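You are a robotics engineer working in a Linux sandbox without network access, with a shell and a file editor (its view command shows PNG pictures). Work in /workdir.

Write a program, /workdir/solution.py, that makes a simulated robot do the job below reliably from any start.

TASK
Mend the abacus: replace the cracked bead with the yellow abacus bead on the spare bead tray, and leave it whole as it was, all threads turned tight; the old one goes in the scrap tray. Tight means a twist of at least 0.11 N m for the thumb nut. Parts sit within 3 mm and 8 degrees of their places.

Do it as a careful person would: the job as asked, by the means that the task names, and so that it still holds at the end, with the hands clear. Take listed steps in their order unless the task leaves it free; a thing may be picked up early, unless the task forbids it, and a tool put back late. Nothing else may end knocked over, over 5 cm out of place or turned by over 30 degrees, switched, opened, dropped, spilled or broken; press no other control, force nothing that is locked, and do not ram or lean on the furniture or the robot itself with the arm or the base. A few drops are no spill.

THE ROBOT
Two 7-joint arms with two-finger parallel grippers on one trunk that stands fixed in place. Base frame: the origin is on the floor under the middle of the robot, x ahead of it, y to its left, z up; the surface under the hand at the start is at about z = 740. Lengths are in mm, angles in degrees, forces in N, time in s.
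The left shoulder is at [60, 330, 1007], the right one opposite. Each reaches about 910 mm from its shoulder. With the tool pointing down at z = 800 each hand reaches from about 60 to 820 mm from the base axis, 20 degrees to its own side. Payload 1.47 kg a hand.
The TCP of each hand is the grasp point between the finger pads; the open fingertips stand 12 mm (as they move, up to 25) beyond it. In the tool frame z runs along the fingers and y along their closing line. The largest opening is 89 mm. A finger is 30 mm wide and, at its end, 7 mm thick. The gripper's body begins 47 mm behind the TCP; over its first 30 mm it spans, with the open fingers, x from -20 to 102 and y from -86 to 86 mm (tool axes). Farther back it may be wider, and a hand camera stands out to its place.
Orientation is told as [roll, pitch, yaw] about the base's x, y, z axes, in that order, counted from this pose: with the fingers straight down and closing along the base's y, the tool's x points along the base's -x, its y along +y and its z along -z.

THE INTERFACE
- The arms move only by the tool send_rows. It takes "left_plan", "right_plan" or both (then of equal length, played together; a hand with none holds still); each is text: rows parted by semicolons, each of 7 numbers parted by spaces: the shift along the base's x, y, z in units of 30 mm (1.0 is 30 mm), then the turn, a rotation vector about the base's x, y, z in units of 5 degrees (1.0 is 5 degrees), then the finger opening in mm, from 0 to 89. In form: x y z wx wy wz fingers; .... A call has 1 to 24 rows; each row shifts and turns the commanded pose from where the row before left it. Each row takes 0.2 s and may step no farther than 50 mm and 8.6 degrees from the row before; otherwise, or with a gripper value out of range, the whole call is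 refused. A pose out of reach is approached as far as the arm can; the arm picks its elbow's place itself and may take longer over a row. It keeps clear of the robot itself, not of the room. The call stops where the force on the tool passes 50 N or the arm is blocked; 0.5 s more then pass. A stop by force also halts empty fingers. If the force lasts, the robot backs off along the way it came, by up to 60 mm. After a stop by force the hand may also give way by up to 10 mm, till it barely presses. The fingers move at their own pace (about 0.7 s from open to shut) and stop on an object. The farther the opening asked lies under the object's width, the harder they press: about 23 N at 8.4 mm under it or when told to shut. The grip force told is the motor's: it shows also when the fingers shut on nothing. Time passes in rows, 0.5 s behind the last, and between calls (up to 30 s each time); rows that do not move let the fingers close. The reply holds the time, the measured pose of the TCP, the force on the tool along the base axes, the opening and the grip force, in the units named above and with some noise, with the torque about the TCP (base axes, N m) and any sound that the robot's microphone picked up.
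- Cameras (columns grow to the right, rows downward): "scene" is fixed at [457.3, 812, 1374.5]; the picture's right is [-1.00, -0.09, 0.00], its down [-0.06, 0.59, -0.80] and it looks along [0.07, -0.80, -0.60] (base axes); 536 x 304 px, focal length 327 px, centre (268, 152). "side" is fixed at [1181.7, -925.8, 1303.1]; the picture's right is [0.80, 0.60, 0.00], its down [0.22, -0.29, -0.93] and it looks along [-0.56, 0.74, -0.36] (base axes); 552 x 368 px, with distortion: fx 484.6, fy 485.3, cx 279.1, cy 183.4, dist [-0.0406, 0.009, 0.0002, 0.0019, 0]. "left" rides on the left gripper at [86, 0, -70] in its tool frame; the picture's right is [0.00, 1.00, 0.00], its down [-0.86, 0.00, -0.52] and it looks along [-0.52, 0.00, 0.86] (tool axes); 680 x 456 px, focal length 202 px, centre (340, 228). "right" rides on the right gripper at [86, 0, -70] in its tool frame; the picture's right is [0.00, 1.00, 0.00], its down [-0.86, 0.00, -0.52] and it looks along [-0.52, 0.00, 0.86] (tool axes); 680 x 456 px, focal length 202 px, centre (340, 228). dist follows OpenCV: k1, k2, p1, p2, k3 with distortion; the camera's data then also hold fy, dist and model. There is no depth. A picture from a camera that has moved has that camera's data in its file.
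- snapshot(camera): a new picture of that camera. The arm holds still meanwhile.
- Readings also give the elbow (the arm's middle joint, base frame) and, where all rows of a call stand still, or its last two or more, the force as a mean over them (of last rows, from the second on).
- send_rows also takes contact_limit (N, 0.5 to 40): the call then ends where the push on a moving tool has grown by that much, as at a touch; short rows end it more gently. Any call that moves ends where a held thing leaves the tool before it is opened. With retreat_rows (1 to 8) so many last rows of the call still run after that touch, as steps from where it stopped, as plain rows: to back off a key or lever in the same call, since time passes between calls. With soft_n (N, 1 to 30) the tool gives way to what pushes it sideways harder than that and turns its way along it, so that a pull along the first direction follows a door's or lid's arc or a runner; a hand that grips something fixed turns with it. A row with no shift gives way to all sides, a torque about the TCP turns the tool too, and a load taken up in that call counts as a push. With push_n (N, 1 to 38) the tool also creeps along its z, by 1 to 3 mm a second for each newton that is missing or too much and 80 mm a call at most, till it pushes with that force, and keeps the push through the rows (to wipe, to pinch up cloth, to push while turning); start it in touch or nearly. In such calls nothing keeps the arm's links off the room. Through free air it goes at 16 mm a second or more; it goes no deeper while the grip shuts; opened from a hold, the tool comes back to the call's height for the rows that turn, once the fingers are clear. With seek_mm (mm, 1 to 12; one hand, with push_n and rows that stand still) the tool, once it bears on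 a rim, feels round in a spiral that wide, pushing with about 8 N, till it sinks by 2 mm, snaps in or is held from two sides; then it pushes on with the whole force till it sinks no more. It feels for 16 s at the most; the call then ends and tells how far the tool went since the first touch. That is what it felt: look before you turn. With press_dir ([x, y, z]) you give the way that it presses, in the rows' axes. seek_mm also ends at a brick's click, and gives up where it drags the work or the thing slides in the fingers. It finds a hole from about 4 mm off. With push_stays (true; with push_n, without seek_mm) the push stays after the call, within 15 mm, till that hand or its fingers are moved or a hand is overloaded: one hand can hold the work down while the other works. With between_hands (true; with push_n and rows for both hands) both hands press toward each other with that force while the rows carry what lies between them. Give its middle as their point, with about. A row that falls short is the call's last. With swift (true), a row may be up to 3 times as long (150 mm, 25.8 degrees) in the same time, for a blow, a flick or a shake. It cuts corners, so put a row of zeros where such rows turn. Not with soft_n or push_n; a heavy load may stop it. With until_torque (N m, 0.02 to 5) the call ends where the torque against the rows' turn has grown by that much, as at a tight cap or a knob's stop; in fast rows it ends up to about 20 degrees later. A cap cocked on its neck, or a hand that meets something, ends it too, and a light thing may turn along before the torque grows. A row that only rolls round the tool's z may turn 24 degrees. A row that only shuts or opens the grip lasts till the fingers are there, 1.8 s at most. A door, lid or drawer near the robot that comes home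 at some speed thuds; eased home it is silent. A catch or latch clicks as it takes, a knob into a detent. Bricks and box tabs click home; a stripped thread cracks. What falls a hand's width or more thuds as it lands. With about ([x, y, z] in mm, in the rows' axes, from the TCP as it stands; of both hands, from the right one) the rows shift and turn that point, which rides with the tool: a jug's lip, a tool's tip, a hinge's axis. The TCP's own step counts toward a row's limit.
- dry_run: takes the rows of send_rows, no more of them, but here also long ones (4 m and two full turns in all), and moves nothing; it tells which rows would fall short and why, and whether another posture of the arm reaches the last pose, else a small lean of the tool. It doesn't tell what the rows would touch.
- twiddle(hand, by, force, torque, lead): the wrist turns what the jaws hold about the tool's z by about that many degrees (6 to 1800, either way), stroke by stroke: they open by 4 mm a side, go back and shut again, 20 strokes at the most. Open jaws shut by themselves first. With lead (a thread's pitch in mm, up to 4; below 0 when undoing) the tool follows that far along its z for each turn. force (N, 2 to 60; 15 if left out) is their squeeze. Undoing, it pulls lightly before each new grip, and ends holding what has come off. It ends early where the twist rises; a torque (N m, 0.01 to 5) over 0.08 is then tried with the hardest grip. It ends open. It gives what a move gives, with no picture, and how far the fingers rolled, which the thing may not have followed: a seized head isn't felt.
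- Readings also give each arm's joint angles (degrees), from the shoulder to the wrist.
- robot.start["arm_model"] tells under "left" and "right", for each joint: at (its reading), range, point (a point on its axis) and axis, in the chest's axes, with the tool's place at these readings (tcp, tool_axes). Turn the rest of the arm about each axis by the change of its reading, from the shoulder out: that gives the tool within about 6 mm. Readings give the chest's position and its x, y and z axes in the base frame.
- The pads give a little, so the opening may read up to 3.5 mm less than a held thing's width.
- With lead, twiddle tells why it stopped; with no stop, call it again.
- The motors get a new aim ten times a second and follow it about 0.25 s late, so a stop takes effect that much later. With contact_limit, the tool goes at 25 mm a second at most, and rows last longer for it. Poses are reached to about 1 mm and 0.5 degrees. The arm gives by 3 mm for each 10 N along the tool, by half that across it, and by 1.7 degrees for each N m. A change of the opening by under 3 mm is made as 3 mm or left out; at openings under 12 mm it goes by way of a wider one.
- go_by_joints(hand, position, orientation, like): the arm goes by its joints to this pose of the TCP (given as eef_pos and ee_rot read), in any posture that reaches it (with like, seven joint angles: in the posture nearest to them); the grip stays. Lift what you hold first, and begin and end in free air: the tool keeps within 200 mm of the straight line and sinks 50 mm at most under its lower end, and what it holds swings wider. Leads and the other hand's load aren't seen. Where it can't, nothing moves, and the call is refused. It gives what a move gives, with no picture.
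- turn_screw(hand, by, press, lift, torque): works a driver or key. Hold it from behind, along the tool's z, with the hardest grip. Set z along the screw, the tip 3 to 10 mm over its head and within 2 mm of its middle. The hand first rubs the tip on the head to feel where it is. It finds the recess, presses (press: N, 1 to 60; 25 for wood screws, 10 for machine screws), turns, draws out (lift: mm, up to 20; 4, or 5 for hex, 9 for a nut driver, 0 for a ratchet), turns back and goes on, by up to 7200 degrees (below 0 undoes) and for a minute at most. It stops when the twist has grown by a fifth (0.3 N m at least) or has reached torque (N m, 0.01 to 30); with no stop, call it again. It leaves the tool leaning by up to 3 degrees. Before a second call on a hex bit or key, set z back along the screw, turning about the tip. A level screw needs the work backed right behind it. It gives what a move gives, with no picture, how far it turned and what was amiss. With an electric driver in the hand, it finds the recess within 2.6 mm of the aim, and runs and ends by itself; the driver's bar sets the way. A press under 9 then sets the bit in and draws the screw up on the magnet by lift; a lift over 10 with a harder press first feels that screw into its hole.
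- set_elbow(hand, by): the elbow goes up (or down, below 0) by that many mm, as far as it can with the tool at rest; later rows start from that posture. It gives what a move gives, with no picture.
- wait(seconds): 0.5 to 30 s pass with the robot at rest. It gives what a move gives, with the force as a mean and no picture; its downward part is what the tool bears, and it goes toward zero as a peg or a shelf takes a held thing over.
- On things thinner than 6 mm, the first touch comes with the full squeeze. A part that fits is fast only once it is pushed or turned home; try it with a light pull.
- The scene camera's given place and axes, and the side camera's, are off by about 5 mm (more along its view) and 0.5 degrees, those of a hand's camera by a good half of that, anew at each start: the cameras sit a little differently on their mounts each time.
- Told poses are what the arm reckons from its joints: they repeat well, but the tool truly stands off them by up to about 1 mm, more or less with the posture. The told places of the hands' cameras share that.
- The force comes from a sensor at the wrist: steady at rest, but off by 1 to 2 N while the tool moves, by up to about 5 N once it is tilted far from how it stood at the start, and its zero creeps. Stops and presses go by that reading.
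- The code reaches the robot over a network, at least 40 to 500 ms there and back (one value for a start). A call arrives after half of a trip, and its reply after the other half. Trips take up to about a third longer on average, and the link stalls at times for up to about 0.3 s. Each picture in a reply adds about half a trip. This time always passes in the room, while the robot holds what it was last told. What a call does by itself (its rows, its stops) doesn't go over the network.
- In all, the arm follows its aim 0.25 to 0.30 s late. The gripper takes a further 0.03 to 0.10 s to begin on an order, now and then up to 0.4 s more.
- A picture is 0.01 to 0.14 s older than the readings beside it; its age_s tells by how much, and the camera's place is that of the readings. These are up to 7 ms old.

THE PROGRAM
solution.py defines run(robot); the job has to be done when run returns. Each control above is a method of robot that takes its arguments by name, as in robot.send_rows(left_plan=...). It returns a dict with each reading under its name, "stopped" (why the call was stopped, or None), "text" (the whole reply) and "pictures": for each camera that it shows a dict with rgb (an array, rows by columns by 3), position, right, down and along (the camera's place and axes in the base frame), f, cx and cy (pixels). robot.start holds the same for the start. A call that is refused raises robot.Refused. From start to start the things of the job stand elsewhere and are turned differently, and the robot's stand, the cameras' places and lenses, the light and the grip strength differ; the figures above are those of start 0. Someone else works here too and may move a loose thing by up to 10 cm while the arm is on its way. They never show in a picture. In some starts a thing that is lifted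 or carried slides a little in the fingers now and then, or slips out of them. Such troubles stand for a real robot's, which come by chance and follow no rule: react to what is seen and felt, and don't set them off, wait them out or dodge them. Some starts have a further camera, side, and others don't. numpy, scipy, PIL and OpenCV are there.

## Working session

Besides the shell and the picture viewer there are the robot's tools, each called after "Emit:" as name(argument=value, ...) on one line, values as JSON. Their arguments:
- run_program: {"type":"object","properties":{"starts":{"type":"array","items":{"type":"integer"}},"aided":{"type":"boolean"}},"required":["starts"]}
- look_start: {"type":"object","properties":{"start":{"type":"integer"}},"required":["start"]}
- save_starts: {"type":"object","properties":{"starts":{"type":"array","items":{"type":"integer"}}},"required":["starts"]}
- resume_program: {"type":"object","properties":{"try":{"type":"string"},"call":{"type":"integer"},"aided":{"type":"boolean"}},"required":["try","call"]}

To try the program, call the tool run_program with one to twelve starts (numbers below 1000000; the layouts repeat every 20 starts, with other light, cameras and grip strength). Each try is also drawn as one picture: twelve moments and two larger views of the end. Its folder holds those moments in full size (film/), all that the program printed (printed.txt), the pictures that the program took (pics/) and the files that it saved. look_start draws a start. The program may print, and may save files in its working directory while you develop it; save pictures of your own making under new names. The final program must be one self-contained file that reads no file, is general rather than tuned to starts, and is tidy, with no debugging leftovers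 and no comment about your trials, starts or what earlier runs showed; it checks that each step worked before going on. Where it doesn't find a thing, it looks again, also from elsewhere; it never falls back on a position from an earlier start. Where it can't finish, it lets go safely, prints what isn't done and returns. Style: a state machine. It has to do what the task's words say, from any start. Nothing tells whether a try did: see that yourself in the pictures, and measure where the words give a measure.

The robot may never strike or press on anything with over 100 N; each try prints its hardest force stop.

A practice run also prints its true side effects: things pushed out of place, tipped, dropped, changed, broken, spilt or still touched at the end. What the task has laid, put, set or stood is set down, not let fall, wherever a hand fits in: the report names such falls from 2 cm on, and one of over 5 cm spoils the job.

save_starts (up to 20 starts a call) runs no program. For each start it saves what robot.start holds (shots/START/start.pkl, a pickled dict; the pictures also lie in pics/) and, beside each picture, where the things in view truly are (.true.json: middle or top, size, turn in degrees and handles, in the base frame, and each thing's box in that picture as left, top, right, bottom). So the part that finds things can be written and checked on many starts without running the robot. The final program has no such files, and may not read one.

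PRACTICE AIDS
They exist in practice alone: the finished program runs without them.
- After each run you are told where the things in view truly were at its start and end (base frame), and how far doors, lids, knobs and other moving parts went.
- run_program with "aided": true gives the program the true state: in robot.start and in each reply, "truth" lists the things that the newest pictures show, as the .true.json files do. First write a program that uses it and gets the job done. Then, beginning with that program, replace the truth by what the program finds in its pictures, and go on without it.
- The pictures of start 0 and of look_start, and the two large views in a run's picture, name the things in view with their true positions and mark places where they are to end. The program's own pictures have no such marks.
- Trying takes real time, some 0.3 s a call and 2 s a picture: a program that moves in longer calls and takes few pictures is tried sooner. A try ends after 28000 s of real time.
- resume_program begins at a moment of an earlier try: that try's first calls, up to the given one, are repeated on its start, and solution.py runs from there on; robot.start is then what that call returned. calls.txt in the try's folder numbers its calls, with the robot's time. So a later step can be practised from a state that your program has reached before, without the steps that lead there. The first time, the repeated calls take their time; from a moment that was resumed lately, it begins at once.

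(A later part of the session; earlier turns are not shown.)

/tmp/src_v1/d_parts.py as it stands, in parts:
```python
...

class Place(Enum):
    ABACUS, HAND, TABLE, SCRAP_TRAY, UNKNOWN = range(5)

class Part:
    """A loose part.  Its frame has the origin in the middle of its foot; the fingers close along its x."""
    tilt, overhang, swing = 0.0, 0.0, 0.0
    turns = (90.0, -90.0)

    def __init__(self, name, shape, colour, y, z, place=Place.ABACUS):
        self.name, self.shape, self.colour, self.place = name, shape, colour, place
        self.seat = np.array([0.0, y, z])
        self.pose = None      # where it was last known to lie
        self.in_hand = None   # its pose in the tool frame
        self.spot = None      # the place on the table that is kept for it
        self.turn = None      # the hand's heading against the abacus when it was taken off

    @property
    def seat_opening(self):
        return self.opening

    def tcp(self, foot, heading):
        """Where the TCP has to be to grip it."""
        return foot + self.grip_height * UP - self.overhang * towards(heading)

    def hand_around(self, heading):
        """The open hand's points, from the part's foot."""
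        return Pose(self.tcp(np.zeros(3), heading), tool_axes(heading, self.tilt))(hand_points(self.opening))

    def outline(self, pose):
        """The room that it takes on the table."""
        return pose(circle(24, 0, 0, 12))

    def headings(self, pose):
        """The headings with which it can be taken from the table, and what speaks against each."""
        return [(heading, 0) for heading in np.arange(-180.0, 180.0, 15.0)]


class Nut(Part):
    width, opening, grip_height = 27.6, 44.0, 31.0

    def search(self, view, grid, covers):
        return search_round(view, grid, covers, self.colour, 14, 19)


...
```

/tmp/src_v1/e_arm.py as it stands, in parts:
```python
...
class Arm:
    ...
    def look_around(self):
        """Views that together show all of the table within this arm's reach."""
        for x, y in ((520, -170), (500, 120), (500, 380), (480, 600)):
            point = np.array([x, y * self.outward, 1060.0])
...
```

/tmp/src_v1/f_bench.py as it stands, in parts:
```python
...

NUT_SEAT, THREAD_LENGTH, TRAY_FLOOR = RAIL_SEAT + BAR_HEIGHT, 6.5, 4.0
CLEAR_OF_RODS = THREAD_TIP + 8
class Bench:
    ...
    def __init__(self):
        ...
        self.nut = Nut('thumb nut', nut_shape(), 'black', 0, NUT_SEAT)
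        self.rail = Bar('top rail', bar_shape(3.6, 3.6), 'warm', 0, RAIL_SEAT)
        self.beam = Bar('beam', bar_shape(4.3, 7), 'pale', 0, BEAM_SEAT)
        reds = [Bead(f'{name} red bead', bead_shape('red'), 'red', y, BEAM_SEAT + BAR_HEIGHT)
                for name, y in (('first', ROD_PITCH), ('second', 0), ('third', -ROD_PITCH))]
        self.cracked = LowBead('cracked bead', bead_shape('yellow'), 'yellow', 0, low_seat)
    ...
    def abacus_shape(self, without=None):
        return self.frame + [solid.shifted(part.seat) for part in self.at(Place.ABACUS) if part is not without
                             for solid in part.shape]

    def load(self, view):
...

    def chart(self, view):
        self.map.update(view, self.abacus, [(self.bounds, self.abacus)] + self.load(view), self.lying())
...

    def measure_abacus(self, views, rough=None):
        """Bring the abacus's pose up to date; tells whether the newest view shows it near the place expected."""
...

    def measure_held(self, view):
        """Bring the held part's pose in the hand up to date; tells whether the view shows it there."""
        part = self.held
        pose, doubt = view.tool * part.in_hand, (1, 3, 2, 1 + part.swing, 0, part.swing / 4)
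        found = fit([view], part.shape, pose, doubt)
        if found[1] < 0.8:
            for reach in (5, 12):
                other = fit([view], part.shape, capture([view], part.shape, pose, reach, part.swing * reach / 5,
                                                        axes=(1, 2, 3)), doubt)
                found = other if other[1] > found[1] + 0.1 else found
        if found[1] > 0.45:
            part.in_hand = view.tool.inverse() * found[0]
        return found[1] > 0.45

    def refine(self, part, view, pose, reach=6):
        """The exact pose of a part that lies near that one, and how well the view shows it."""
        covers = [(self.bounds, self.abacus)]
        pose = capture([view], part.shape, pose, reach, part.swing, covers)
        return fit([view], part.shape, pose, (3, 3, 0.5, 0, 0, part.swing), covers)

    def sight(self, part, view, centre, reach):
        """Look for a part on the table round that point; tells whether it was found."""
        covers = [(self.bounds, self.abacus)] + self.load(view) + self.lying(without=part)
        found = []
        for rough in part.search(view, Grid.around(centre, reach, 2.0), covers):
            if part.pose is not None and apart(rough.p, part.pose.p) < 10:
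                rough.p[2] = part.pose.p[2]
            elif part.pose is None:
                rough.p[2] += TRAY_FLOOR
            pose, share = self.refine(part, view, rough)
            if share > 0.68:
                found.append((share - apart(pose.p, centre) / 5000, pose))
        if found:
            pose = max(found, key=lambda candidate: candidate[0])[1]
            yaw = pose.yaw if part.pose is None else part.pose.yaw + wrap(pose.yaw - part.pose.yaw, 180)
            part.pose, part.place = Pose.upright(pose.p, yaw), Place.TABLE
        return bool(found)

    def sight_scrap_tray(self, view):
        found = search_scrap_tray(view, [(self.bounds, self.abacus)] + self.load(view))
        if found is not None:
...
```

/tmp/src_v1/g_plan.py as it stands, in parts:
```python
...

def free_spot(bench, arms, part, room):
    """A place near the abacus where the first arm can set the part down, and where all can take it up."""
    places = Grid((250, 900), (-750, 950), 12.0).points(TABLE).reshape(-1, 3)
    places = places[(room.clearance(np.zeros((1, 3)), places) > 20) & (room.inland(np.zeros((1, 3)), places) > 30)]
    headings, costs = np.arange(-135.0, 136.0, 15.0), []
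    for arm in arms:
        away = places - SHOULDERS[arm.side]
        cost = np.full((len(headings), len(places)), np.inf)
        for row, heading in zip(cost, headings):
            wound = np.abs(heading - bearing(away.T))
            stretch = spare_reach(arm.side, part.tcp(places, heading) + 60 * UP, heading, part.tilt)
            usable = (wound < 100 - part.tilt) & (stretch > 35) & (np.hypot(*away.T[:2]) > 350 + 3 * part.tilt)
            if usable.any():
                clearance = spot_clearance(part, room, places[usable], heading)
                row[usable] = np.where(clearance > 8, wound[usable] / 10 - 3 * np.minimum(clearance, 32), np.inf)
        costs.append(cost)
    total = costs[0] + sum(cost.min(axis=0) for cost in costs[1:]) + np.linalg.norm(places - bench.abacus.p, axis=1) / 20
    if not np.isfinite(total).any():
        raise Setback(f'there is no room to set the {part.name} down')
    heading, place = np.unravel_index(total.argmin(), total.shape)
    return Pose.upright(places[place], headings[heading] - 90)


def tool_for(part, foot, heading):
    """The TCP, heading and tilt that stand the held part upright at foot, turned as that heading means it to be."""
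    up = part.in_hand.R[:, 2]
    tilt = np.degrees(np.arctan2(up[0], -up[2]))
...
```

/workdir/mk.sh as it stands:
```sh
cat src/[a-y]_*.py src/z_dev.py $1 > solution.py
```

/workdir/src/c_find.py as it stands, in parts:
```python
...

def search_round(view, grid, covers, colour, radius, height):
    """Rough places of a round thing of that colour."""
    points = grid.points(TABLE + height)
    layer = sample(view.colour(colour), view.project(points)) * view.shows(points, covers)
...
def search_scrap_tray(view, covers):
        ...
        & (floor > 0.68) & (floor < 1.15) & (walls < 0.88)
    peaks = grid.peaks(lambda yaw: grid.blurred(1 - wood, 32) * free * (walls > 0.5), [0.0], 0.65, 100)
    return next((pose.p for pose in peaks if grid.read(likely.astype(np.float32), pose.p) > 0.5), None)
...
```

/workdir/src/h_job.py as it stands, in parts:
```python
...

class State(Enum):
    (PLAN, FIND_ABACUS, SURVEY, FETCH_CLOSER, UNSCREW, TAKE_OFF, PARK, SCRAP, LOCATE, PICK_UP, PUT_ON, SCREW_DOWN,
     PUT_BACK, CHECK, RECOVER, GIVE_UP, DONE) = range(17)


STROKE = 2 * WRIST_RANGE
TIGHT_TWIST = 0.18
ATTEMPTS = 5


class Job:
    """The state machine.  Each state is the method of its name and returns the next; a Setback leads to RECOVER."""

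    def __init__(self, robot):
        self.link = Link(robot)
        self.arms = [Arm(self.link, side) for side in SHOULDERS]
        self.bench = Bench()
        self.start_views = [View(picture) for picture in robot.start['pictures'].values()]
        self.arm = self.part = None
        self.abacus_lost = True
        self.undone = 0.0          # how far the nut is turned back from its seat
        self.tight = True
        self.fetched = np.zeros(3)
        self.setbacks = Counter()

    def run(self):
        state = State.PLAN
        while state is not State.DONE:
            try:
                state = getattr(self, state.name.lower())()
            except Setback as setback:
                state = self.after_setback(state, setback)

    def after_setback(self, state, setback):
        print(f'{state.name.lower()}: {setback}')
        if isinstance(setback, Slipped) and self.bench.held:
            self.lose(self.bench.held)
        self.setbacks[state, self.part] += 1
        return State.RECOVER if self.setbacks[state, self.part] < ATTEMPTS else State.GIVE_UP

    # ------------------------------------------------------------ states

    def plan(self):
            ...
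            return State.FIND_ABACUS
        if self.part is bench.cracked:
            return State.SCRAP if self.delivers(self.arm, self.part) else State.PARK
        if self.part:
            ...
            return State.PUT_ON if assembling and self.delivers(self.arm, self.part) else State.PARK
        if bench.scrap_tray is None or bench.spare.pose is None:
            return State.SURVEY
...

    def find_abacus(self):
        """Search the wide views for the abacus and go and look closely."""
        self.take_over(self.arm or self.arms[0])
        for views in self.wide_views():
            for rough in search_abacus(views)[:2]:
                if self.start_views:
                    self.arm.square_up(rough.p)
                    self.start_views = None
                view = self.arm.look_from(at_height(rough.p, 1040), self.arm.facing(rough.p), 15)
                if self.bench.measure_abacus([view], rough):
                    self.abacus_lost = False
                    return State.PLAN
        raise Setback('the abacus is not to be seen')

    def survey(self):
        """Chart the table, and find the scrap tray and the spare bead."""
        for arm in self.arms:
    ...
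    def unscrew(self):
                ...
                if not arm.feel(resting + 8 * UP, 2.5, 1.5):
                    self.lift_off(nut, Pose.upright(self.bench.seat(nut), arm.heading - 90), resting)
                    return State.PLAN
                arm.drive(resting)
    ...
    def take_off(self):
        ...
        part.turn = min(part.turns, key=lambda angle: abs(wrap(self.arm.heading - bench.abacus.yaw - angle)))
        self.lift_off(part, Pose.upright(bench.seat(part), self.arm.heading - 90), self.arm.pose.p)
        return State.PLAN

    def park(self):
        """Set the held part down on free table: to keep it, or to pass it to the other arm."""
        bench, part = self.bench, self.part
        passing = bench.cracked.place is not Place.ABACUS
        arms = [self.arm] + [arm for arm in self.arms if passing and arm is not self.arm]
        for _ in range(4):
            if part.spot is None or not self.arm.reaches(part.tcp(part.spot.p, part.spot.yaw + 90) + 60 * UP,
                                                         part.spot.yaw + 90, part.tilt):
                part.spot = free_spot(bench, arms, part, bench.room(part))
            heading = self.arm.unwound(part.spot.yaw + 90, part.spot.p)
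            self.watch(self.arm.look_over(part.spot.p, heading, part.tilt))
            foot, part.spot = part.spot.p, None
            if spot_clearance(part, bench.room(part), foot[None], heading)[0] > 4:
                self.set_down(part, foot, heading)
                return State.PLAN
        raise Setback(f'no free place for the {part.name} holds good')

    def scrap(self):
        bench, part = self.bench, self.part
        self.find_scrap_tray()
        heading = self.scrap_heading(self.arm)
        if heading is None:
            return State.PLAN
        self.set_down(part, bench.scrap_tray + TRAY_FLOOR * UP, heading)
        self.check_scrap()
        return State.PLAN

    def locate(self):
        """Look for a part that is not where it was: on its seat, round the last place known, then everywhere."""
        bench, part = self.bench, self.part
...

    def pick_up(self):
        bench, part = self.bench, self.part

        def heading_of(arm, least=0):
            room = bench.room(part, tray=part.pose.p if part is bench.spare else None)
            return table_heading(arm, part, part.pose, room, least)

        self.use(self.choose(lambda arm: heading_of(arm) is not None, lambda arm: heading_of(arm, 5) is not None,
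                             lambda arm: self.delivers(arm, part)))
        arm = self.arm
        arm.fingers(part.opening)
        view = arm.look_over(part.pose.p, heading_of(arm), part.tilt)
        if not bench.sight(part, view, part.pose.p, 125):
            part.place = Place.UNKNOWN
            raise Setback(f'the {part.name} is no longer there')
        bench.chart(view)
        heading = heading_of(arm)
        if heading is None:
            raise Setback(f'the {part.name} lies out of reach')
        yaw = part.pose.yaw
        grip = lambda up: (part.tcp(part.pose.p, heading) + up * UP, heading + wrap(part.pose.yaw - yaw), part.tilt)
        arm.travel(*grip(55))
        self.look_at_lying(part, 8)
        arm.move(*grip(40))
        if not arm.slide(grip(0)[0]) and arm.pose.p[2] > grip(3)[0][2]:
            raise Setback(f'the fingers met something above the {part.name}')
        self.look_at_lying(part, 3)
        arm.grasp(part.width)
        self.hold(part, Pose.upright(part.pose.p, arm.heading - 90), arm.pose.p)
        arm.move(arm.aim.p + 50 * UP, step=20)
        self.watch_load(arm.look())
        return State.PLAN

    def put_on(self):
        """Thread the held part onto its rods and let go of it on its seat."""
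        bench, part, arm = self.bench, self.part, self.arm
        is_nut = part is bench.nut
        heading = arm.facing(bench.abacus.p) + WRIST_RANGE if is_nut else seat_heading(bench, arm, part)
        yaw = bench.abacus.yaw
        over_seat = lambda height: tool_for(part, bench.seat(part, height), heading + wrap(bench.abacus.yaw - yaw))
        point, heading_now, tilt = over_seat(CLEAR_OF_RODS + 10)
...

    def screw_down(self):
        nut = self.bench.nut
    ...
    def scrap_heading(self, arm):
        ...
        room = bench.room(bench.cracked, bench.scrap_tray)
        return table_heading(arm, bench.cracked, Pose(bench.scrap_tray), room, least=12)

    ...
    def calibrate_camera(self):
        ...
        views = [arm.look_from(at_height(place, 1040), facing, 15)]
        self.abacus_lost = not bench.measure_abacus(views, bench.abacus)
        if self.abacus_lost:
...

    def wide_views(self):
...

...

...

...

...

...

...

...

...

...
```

```bash
cd /workdir && sed -i 's/grid.blurred(1 - wood, 32) \* free \* (walls > 0.5)/grid.blurred(shown - wood, 32) * free * (walls > 0.45)/' src/c_find.py && sed -i 's/P.append(p\[:2\])/P.append([p[0],p[1],n])/; s/np.abs(P-np.median(P,axis=0)).max(axis=0))/np.abs(P-np.median(P,axis=0)).max(axis=0),P[np.abs(P-np.median(P,axis=0))[:,:2].max(axis=1)>12].tolist())/' t14.py && python3 t14.py | grep -v miss
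```

```text
40 4 [ 588.82 -259.32  129.5 ] [  6.21   2.09 123.5 ] []
41 6 [ 620.09 -247.52   13.5 ] [  3.12   4.55 245.5 ] []
42 26 [ 611.63 -355.42  223.5 ] [  3.19  11.87 217.5 ] []
43 4 [ 596.27 -195.63   14.5 ] [3.62 3.78 7.5 ] []
44 3 [ 458.47 -214.71  225.  ] [  1.82   4.82 206.  ] []
46 5 [ 621.27 -126.17   21.  ] [  3.08   4.39 218.  ] []
47 7 [ 571.76 -308.87   13.  ] [  2.44   4.79 226.  ] []
50 3 [ 515.68 -270.05   11.  ] [0.87 3.51 4.  ] []
53 3 [ 609.85 -274.62   11.  ] [2.29 1.18 7.  ] []
54 4 [ 456.05 -355.13   10.  ] [4.28 1.96 8.  ] []
```

```bash
cd /workdir && python3 - <<'E'
from ed import *
sub('c_find.py','''def search_round(view, grid, covers, colour, radius, height):
    """Rough places of a round thing of that colour."""
    points = grid.points(TABLE + height)''','''def search_round(view, grid, covers, colour, radius, level):
    """Rough places of a round thing of that colour, which is widest at that level."""
    points = grid.points(level)''')
between('d_parts.py',"class Part:",None,'''class Part:
    """A loose part.  Its frame has the origin in the middle of its foot; the fingers close along its x."""
    tilt, overhang, swing = 0.0, 0.0, 0.0
    turns = (90.0, -90.0)     # the hand's headings against the abacus with which it can be gripped there
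    stations = (0.0,)         # where along it the hand has to fit when it lies on the table

    def __init__(self, name, shape, colour, y, z, place=Place.ABACUS):
        self.name, self.shape, self.colour, self.place = name, shape, colour, place
        self.seat = np.array([0.0, y, z])
        self.pose = None      # where it was last known to lie
        self.in_hand = None   # its pose in the tool frame
        self.spot = None      # the place on the table that is kept for it
        self.turn = None      # the one of its turns with which it was taken off

    @property
    def seat_opening(self):
        return self.opening

    @property
    def level(self):
        """The height of what it lies on."""
        return TABLE + TRAY_FLOOR if self.pose is None else self.pose.p[2]

    @property
    def bite(self):
        """How far it could slide down before it left the fingertips."""
        return (fingertip(self.width) - self.in_hand(self.shoulder * UP)[2]) / np.cos(np.radians(self.tilt))

    def on_seat(self):
        return [solid.shifted(self.seat) for solid in self.shape]

    def tcp(self, foot, heading):
        """Where the TCP has to be to grip it."""
        return foot + self.grip_height * UP - self.overhang * towards(heading)

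    def hand_around(self, heading):
        """The open hand's points, from the part's foot."""
        return np.vstack([Pose(self.tcp(station * towards(heading), heading), tool_axes(heading, self.tilt))(
            hand_points(self.opening)) for station in self.stations])

    def outline(self, pose):
        """The room that it takes on the table."""
        return pose(circle(24, 0, 0, 12))

    def headings(self, pose):
        """The headings with which it can be taken from the table, and what speaks against each."""
        return [(heading, 0) for heading in np.arange(-180.0, 180.0, 15.0)]


class Nut(Part):
    width, shoulder, opening, grip_height = 27.6, NUT_HEIGHT, 44.0, 31.0

    def search(self, view, grid, covers):
        return search_round(view, grid, covers, self.colour, 14, self.level + 19)


class Bead(Part):
    width, shoulder, opening = 35.0, 12.8, 52.0

    def search(self, view, grid, covers):
        return search_round(view, grid, covers, self.colour, 18, self.level + 9)


class RedBead(Bead):
    """It is gripped deeply, with the fingertips on either side of the bar that it lies on."""
    grip_height = 19.5

    def headings(self, pose):
        return Bar.headings(self, pose) if pose.p[2] > TABLE + BAR_HEIGHT / 2 else super().headings(pose)


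class LowBead(Bead):
    """It sits so far down its rod that the hand has to lean, with the fingers between the neighbouring beads."""
    tilt, overhang, grip_height, seat_opening = 35.0, 4.6, 30.0, 41.7
    turns = (0.0, 180.0)


class Bar(Part):
    width, shoulder, opening, grip_height, swing = 28.0, BAR_HEIGHT, 46.0, 26.0, 4.0

    def search(self, view, grid, covers):
        return search_bar(view, grid, covers, self.colour)

    def outline(self, pose):
        fingers = box_corners((-32, 32), (min(self.stations) - 15, max(self.stations) + 15), (0,))
        return pose(np.vstack([box_corners((-14, 14), np.linspace(-110, 110, 15), (0,)), fingers]))

    def headings(self, pose):
        return [(pose.yaw + 90, 0), (pose.yaw - 90, 15)]


class Rail(Bar):
    """While it lies on the table, the red beads are kept on it."""
    stations = (72.0, 25.0, -25.0)
''')
sub('d_parts.py',"class Place(Enum):","TRAY_FLOOR = 4.0\n\n\nclass Place(Enum):")
sub('f_bench.py',"NUT_SEAT, THREAD_LENGTH, TRAY_FLOOR = RAIL_SEAT + BAR_HEIGHT, 6.5, 4.0","NUT_SEAT, THREAD_LENGTH = RAIL_SEAT + BAR_HEIGHT, 6.5",
"self.rail = Bar(","self.rail = Rail(",
"""        reds = [Bead(f'{name} red bead', bead_shape('red'), 'red', y, BEAM_SEAT + BAR_HEIGHT)
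                for name""","""        self.reds = [RedBead(f'{name} red bead', bead_shape('red'), 'red', y, BEAM_SEAT + BAR_HEIGHT)
                     for name""","*reds,","*self.reds,",
"""        return self.frame + [solid.shifted(part.seat) for part in self.at(Place.ABACUS) if part is not without
                             for solid in part.shape]
""","""        return self.frame + [solid for part in self.at(Place.ABACUS) if part is not without for solid in part.on_seat()]
""",
"    def chart(self, view):","""    def covers(self, view, without=None):
        return [(self.bounds, self.abacus)] + self.load(view) + self.lying(without)

    def chart(self, view):""")
between('f_bench.py',"    def measure_abacus","    def measure_held",'''    def measure_abacus(self, view, rough=None):
        """Bring the abacus's pose up to date; tells whether the view shows it near the place expected."""
        shapes = [self.abacus_shape()]
        shapes += [shapes[0] + part.on_seat() for part in self.at(Place.UNKNOWN) if part.pose is not None]
        start, covers = Pose.upright(at_height((rough or self.abacus).p, TABLE), (rough or self.abacus).yaw), self.load(view)
        for searches in ([] if rough else [[(4, 2)]]) + [[(25, 7), (6, 2)]]:
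            for shape in shapes:
                pose = start
                for reach, swing in searches:
                    pose = capture([view], shape, pose, reach, swing, covers)
                pose, share = fit([view], shape, pose, (5, 5, 1, 0, 0, 3), covers)
                if share > 0.6:
                    self.abacus = pose
                    return True
        return False

''')
between('f_bench.py',"    def measure_held","    def sight_scrap_tray",'''    def measure_held(self, view):
        """Bring the held part's pose in the hand up to date, if the view shows it well enough."""
        part = self.held
        if part is None:
            return
        pose, doubt = view.tool * part.in_hand, (1, 3, 2, 1 + part.swing, 0, part.swing / 4)
        found = fit([view], part.shape, pose, doubt)
        if found[1] < 0.8:
            for reach in (5, 12):
                other = fit([view], part.shape, capture([view], part.shape, pose, reach, part.swing * reach / 5,
                                                        axes=(1, 2, 3)), doubt)
                found = other if other[1] > found[1] + 0.1 else found
        if found[1] > 0.45:
            part.in_hand = view.tool.inverse() * found[0]

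    def refine(self, part, views, pose, reach):
        """The exact pose of a part that lies near that one, and how well the last view shows it.
        Its height can only be told from more than one view."""
        covers = self.covers(views[-1], without=part)
        pose = capture(views[-1:], part.shape, pose, reach, part.swing, covers)
        pose, _ = fit(views, part.shape, pose, (3, 3, 5 if views[1:] else 0.5, 0, 0, part.swing), covers)
        return pose, support(views[-1:], part.shape, pose, covers)

    def measure_lying(self, part, views, reach):
        """Bring a lying part's pose up to date; tells whether the last view shows it near the place expected."""
        ray, found = part.pose.p - views[0].camera.p, (None, 0.0)
        for lift in (0, -12, 12, 24) if views[1:] else (0,):
            if found[1] < 0.7 and part.level + lift > TABLE - 5:
                other = self.refine(part, views, part.pose.shifted(ray * lift / ray[2]), reach)
                found = other if other[1] > found[1] else found
        if found[1] > 0.5:
            part.pose = found[0]
        return found[1] > 0.5

    def sight(self, part, view, centre, reach):
        """Look for a part on the table round that point; tells whether it was found."""
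        yaw, found = part.pose.yaw if part.pose else 0.0, []
        for rough in part.search(view, Grid.around(centre, reach, 2.0), self.covers(view, without=part)):
            if part.pose is None or apart(rough.p, part.pose.p) < 10:
                rough.p[2] = part.level
            pose, share = self.refine(part, [view], rough, 6)
            if share > 0.68:
                found.append((share - apart(pose.p, centre) / 5000, pose))
        if found:
            pose = max(found, key=lambda candidate: candidate[0])[1]
            part.pose = Pose.upright(pose.p, yaw + (wrap(pose.yaw - yaw, 180) if isinstance(part, Bar) else 0))
            part.place = Place.TABLE
        return bool(found)

''')
between('g_plan.py',"def free_spot","def tool_for",'''def free_spot(bench, arms, part, room):
    """A place near the abacus where the first arm can set the part down, and where all can take it up."""
    places = Grid((250, 900), (-750, 950), 12.0).points(TABLE).reshape(-1, 3)
    places = places[(room.clearance(np.zeros((1, 3)), places) > 20) & (room.inland(np.zeros((1, 3)), places) > 30)]
    headings, costs = np.arange(-135.0, 136.0, 15.0), []
    for arm in arms:
        away = places - SHOULDERS[arm.side]
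        cost = np.full((len(headings), len(places)), np.inf)
        for row, heading in zip(cost, headings):
            wound = np.abs(heading - bearing(away.T))
            stretch = np.min([spare_reach(arm.side, part.tcp(places + station * towards(heading), heading) + 60 * UP,
                                          heading, part.tilt) for station in part.stations], axis=0)
            usable = (wound < 100 - part.tilt) & (stretch > 35) & (np.hypot(*away.T[:2]) > 350 + 3 * part.tilt)
            if usable.any():
                clearance = spot_clearance(part, room, places[usable], heading)
                row[usable] = np.where(clearance > 8, wound[usable] / 10 - 3 * np.minimum(clearance, 20), np.inf)
        costs.append(cost)
    total = costs[0] + sum(cost.min(axis=0) for cost in costs[1:]) + np.linalg.norm(places - bench.abacus.p, axis=1) / 8 \\
        - np.minimum(room.inland(np.zeros((1, 3)), places), 160) / 5
    if not np.isfinite(total).any():
        raise Setback(f'there is no room to set the {part.name} down')
    heading, place = np.unravel_index(total.argmin(), total.shape)
    return Pose.upright(places[place], headings[heading] - 90)


''')
sub('e_arm.py',"((520, -170), (500, 120), (500, 380), (480, 600))","((500, -170), (470, 120), (480, 380), (450, 600))")

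between('h_job.py',"class State(Enum):","    # ------------------------------------------------------------ states",'''class State(Enum):
    (PLAN, FIND_ABACUS, SURVEY, FETCH_CLOSER, UNSCREW, TAKE_OFF, PARK, PERCH, SCRAP, LOCATE, PICK_UP, PUT_ON,
     SCREW_DOWN, PUT_BACK, CHECK, RECOVER, GIVE_UP, DONE) = range(18)


STROKE = 2 * WRIST_RANGE
TIGHT_TWIST = 0.18
LEAST_BITE = 6.5
ATTEMPTS = 7


class Job:
    """The state machine.  Each state is the method of its name and returns the next; a Setback leads to RECOVER."""

    def __init__(self, robot):
        self.link = Link(robot)
        self.arms = [Arm(self.link, side) for side in SHOULDERS]
        self.bench = Bench()
        self.start_views = [View(picture) for picture in robot.start['pictures'].values()]
        self.arm = self.part = None
        self.abacus_lost = True
        self.undone = 0.0          # how far the nut is turned back from its seat
        self.tight = True
        self.fetched = np.zeros(3)
        self.visits = Counter()
        self.attempt = 0           # how often the present state has been entered for the present part

    def run(self):
        state = State.PLAN
        while state is not State.DONE:
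            self.visits[state, self.part] += 1
            self.attempt = self.visits[state, self.part]
            if state is not State.PLAN and self.attempt > ATTEMPTS * (3 if state is State.RECOVER else 1):
                state = State.GIVE_UP
            try:
                state = getattr(self, state.name.lower())()
            except Setback as setback:
                self.note(state, setback)
                state = State.RECOVER

    def note(self, state, setback):
        print(f'{state.name.lower()}: {setback}')
        if isinstance(setback, Slipped) and self.bench.held:
            self.lose(self.bench.held)

''')
between('h_job.py',"        if self.part is bench.cracked:\n            return State.SCRAP","        if bench.scrap_tray is None or",'''        if self.part and bench.cracked.place is not Place.ABACUS and self.delivers(self.arm, self.part):
            return State.SCRAP if self.part is bench.cracked else State.PUT_ON
        if self.part:
            fresh = self.part in bench.reds and not self.visits[State.PERCH, self.part]
            return State.PERCH if fresh else State.PARK
''')
between('h_job.py',"    def find_abacus","    def survey",'''    def find_abacus(self):
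        """Go and look closely wherever the abacus may be; a held bar would hide it from straight above."""
        self.take_over(self.arm or self.arms[0])
        arm = self.arm
        for rough in self.abacus_guesses():
            if self.start_views:
                arm.square_up(rough.p)
                self.start_views = None
            facing = arm.facing(rough.p)
            aside = 110 * arm.outward * towards(facing + 90) * isinstance(self.bench.held, Bar)
            if self.bench.measure_abacus(arm.look_from(at_height(rough.p + aside, 1040), facing, 15), rough):
                self.abacus_lost = False
                return State.PLAN
        raise Setback('the abacus is not to be seen')

''')
sub('h_job.py',"""        self.lift_off(part, Pose.upright(bench.seat(part), self.arm.heading - 90), self.arm.pose.p)
        return State.PLAN
""","""        self.lift_off(part, Pose.upright(bench.seat(part), self.arm.heading - 90), self.arm.pose.p)
        self.check_bite(part, bench.seat(part), Place.ABACUS)
        return State.PLAN
""")
between('h_job.py',"    def park(self):","    def scrap(self):",'''    def park(self):
        """Set the held part down on free table: to keep it, or to pass it to the other arm."""
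        bench, part, arm = self.bench, self.part, self.arm
        passing = bench.cracked.place is not Place.ABACUS and not self.delivers(arm, part)
        arms = [arm] + [other for other in self.arms if passing and other is not arm and self.attempt <= ATTEMPTS]
        for _ in range(4):
            if part.spot is None or not arm.reaches(part.tcp(part.spot.p, part.spot.yaw + 90) + 60 * UP,
                                                    part.spot.yaw + 90, part.tilt):
                part.spot = free_spot(bench, arms, part, bench.room(part))
            heading = arm.unwound(part.spot.yaw + 90, part.spot.p)
            self.watch(arm.look_over(part.spot.p, heading, part.tilt))
            foot, part.spot = part.spot.p, None
            if spot_clearance(part, bench.room(part), foot[None], heading)[0] > 4:
                self.set_down(part, foot, heading)
                return State.PLAN
        raise Setback(f'no free place for the {part.name} holds good')

    def perch(self):
        """Set the held red bead on the parked rail, if that can be done."""
        bench, part, arm, rail = self.bench, self.part, self.arm, self.bench.rail
        foot = lambda: rail.pose([0, rail.stations[bench.reds.index(part)], BAR_HEIGHT])
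        heading = arm.unwound(rail.pose.yaw + 90, foot())
        if abs(heading - arm.facing(foot())) < 120 and arm.reaches(part.tcp(foot(), heading) + 60 * UP):
            view = self.watch(arm.look_over(foot(), heading, 0))
            if bench.measure_lying(rail, [view], 6):
                self.set_down(part, foot(), heading)
        return State.PLAN

''')
between('h_job.py',"    def pick_up(self):","    def screw_down",'''    def pick_up(self):
        """Take a part from the table, with the fingers as far down as they go."""
        bench, part = self.bench, self.part

        def heading_of(arm, least=0):
            room = bench.room(part, tray=part.pose.p if part is bench.spare else None)
            return table_heading(arm, part, part.pose, room, least)

        self.use(self.choose(lambda arm: heading_of(arm) is not None,
                             lambda arm: self.attempt < 3 or heading_of(arm, 5) is not None,
                             lambda arm: self.delivers(arm, part)))
        arm = self.arm
        arm.fingers(part.opening)
        overview = arm.look_over(part.pose.p, heading_of(arm), part.tilt)
        if not bench.sight(part, overview, part.pose.p, 125):
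            part.place = Place.UNKNOWN
            raise Setback(f'the {part.name} is no longer there')
        bench.chart(overview)
        heading, yaw = heading_of(arm), part.pose.yaw
        if heading is None:
            raise Setback(f'the {part.name} lies out of reach')
        grip = lambda up: (part.tcp(part.pose.p, heading) + up * UP, heading + wrap(part.pose.yaw - yaw), part.tilt)
        arm.travel(*grip(60))
        self.look_at_lying(part, [overview, arm.look()], 8)
        arm.move(*grip(42))
        if arm.slide(grip(9)[0]):
            arm.feel(grip(-6)[0], step=2.0)
        if arm.pose.p[2] > part.level + part.shoulder + fingertip(part.width) - LEAST_BITE + part.tilt / 10:
            raise Setback(f'the fingers met something above the {part.name}')
        arm.move(arm.aim.p + (fingertip(part.width) - fingertip(part.opening) + 0.8) * UP)
        self.look_at_lying(part, [arm.look()], 3)
        arm.grasp(part.width)
        self.hold(part, Pose.upright(part.pose.p, arm.heading - 90), arm.pose.p)
        arm.move(arm.aim.p + 35 * UP, step=12)
        self.check_bite(part, part.pose.p, Place.TABLE)
        return State.PLAN

    def put_on(self):
        """Thread the held part onto its rods and let go of it on its seat."""
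        bench, part, arm = self.bench, self.part, self.arm
        is_nut = part is bench.nut
        heading = arm.facing(bench.abacus.p) + WRIST_RANGE if is_nut else seat_heading(bench, arm, part)
        yaw = bench.abacus.yaw
        over_seat = lambda height: tool_for(part, bench.seat(part, height), heading + wrap(bench.abacus.yaw - yaw))
        point, heading_now, tilt = over_seat(CLEAR_OF_RODS + 10)
        aside = -60 * towards(heading_now) if part.tilt else 45 * towards(heading_now + 90)
        self.look_at_abacus(arm.look_from(point - aside * np.sign(aside @ towards(arm.facing(point)) * (not part.tilt) - 1e-6),
                                          heading_now, tilt))
        arm.move(*over_seat(CLEAR_OF_RODS - 2))
        (bench.measure_held if isinstance(part, Bar) else self.look_at_abacus)(arm.look())
        miss = self.trial_offset(heading)
        point, heading_now, tilt = over_seat(CLEAR_OF_RODS - 3)
        arm.move(point + miss, heading_now, tilt)
        self.lower_onto(part, over_seat(part.seat[2])[0] + miss)
        if is_nut:
            arm.roll(-STROKE, push_n=3)
            self.wind_nut(-STROKE)
        self.let_go(part, Place.ABACUS)
        if not self.seated(part):
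            self.lose(part, bench.seat(part))
            raise Setback(f'the {part.name} is not on its seat')
        return State.PLAN

''')
sub('h_job.py',"""        aside = -60 * towards(heading_now) if part.tilt else 45 * towards(heading_now + 90)
        self.look_at_abacus(arm.look_from(point - aside * np.sign(aside @ towards(arm.facing(point)) * (not part.tilt) - 1e-6),
                                          heading_now, tilt))
""","""        nearer_side = heading_now + np.copysign(90, wrap(heading_now - arm.facing(point)))
        aside = -60 * towards(heading_now) if part.tilt else 45 * towards(nearer_side)
        self.look_at_abacus(arm.look_from(point + aside, heading_now, tilt))
""",
"""            except Setback as setback:
                print(f'while letting go: {setback}')""","""            except Setback as setback:
                self.note(State.GIVE_UP, setback)""",
"least=12)","least=3)",
"""        self.abacus_lost = not bench.measure_abacus(views, bench.abacus)""","""        self.abacus_lost = not bench.measure_abacus(views[0], bench.abacus)""",
"""            self.watch_load(view)
            if bench.sight_scrap_tray""","""            bench.measure_held(view)
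            if bench.sight_scrap_tray""",
"""        for part in sorted(bench.upper_parts, key=lambda part: not isinstance(part, Bar)):""","""        for part in (bench.rail, bench.beam, bench.nut):""",
"""            raise Setback(f'the fingers met something above the {part.name}')
        arm.grasp(part.width)
""","""            raise Setback(f'the fingers met something above the {part.name}')
        self.look_at_abacus(arm.look())
        arm.grasp(part.width)
""",
"""            raise Setback(f'the {part.name} sticks on its rods')
        self.look_at_abacus(self.arm.look())
""","""            raise Setback(f'the {part.name} sticks on its rods')

    def check_bite(self, part, foot, place):
        \"\"\"Look at the part just lifted from there; if it has slid far down the fingers, put it back.\"\"\"
        self.bench.measure_held(self.arm.look())
        if part.bite < LEAST_BITE and self.attempt < 4:
            self.lower_onto(part, at_height(self.arm.aim.p, tool_for(part, foot, self.arm.heading)[0][2]))
            self.let_go(part, place)
            raise Setback(f'the {part.name} slid in the fingers')
""")
between('h_job.py',"    def wide_views","    def views_of",'''    def abacus_guesses(self):
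        """Where it last stood, then what searches of wide views suggest."""
        scene = lambda: View(self.link.call('snapshot', camera='scene')['pictures']['scene'])
        if self.bench.abacus is not None:
            yield self.bench.abacus
        if self.start_views:
            yield from search_abacus(self.start_views)[:2]
        yield from search_abacus([scene(), self.arm.look()])[:2]
        for view in self.arm.look_around():
            yield from search_abacus([scene(), view])[:2]

''')
between('h_job.py',"    def watch_load","    def seated",'''    def watch(self, view):
        self.bench.measure_held(view)
        self.bench.chart(view)
        return view

    def look_at_abacus(self, view):
        self.bench.measure_held(view)
        self.abacus_lost = not self.bench.measure_abacus(view)
        if self.abacus_lost:
            raise Setback('the abacus has moved')
        return view

    def look_at_lying(self, part, views, reach):
        if not self.bench.measure_lying(part, views, reach):
            raise Setback(f'the {part.name} has moved')

''')
between('h_job.py',"    def set_down(self","    def wind_nut",'''    def set_down(self, part, foot, heading):
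        arm = self.arm
        point, heading, tilt = tool_for(part, foot, heading)
        arm.travel(point + 45 * UP, heading, tilt)
        if not arm.slide(point + 11 * UP):
            raise Setback(f'something is in the way of the {part.name}')
        if not arm.feel(point - 14 * UP, step=2.5):
            raise Setback(f'the {part.name} did not touch down')
        self.let_go(part, Place.TABLE)
        part.pose.p[2] = foot[2]

    def set_load_down(self):
        self.part = self.bench.held
        if self.part:
            self.park()

    def trial_offset(self, heading):
        """After a miss, the next try is made a little to one side."""
        along, across = [(0, -2), (0, 0), (0, 0), (2, 0), (-2, 0), (0, 2)][self.attempt % 6]
        return along * towards(heading) + across * towards(heading + 90)

    def lower_onto(self, part, seat):
        """Lower the held part till it rests with the TCP at about that point, slowly past the tips of the rods."""
        arm = self.arm
        entered = max(seat[2] + 4, seat[2] - part.seat[2] + RAIL_SEAT)
        for height, step in ((entered, 2.0), (seat[2] + 4, 4.5)):
            if height < arm.aim.p[2] - 1.5 and not arm.slide(at_height(seat, height), step):
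                break
        else:
            if not arm.feel(seat - 8 * UP, step=1.5):
                raise Setback(f'the {part.name} did not come to rest')
        if arm.pose.p[2] > seat[2] + (3 if part is self.bench.nut else 6):
            raise Setback(f'the {part.name} stopped {arm.pose.p[2] - seat[2]:.0f} mm short')

''')
sub('h_job.py',"""                    self.lift_off(nut, Pose.upright(self.bench.seat(nut), arm.heading - 90), resting)
""","""                    self.lift_off(nut, Pose.upright(self.bench.seat(nut), arm.heading - 90), resting)
""")
sub('z_dev.py',"_wrap(Bench, 'measure_held', lambda b, a, r: '%s %s %s s%.2f' % (r, b.held.in_hand.p, Rotation.from_matrix(b.held.in_hand.R.T @ tool_axes(90, b.held.tilt).T).as_rotvec(degrees=True), LAST[0]))",
"_wrap(Bench, 'measure_held', lambda b, a, r: b.held and '%s %s bite %.0f s%.2f' % (b.held.in_hand.p, Rotation.from_matrix(b.held.in_hand.R.T @ tool_axes(90, b.held.tilt).T).as_rotvec(degrees=True), b.held.bite, LAST[0]))",
"r = f(self, *a, **k); note('  ', name, show(self, a, r)); return r","r = f(self, *a, **k); t = show(self, a, r)\n        if t is not None and t is not False: note('  ', name, t)\n        return r",
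"'%s off %s F%s' % (r, j.arm.pose.p - a[0],","'off %s F%s' % (j.arm.pose.p - a[1],")
E
grep -n "watch_load\|setbacks\|measure_abacus(" src/*.py; sh mk.sh x0.py; python3 -c "import solution"; python3 -m pyflakes solution.py 2>&1 | head
```

```text
src/f_bench.py:60:    def measure_abacus(self, view, rough=None):
src/h_job.py:90:            if self.bench.measure_abacus(arm.look_from(at_height(rough.p + aside, 1040), facing, 15), rough):
src/h_job.py:367:        self.abacus_lost = not bench.measure_abacus(views[0], bench.abacus)
src/h_job.py:417:        self.abacus_lost = not self.bench.measure_abacus(view)
python3.13: No module named pyflakes
```

```bash
cd /workdir && python3 - <<'E'
from ed import *
sub('h_job.py',"        if not arm.slide(point + 11 * UP):","        if not arm.slide(at_height(point, max(point[2], TABLE + fingertip(part.width)) + 9)):",
"fresh = self.part in bench.reds and not self.visits[State.PERCH, self.part]","fresh = self.part in bench.reds and self.visits[State.PERCH, self.part] < 2")
E
sed -i 's/(measure_held.*/XX/' held.py; python3 - <<'E'
s=open('/workdir/held.py').read()
open('/workdir/held.py','w').write(s.replace("n>16","n>24"))
E
cat > t15.py <<'E'
from dev import *
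ims=[]
class R: pass
for s in (40,41,42,43,44,46,47,50,53,54):
    run=f'011_start{s}'; b,V=surveyed(run); b.scrap_tray=None
    for v in V[1:]:
        if 'survey' in v.tag: b.sight_scrap_tray(v)
    r=R(); r.start=dict(V[0].read,pictures={}); J=Job(r); J.bench=b
    for p in b.parts: p.spot=None
    try:
        J.arm=J.choose(J.serves_all); J.keep_spots()
    except Setback as e:
        ends = np.array([part.tcp(b.seat(part, CLEAR_OF_RODS), 0) for part in b.upper_parts])
        print(e,free_shift(b,lambda shifts: np.where(np.max([spare_reach(arm.side, ends + shifts[:, None]).min(axis=1) for arm in J.arms], axis=0)>20,np.linalg.norm(shifts, axis=1), np.inf)))
    print(s,J.arm and J.arm.side,[J.scrap_heading(a) for a in J.arms]); ims.append(mapim(b,1.5))
sheet(ims,2000)
E
sh mk.sh x0.py; python3 t15.py
```

```text
40 left [np.float64(-44.99999999999999), np.float64(15.00000000000001)]
41 left [np.float64(-45.0), np.float64(60.0)]
42 left [None, np.float64(9.769962616701378e-15)]
neither arm reaches there [-36.  16.   0.]
43 None [np.float64(-45.000000000000014), np.float64(15.00000000000001)]
44 left [np.float64(-60.00000000000001), np.float64(14.999999999999991)]
46 left [np.float64(-44.99999999999999), np.float64(14.999999999999996)]
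47 left [np.float64(-29.999999999999993), np.float64(-4.884981308350689e-15)]
50 left [np.float64(-29.999999999999986), np.float64(7.993605777301127e-15)]
53 right [None, np.float64(60.00000000000001)]
54 left [np.float64(-15.0), np.float64(74.99999999999999)]
```

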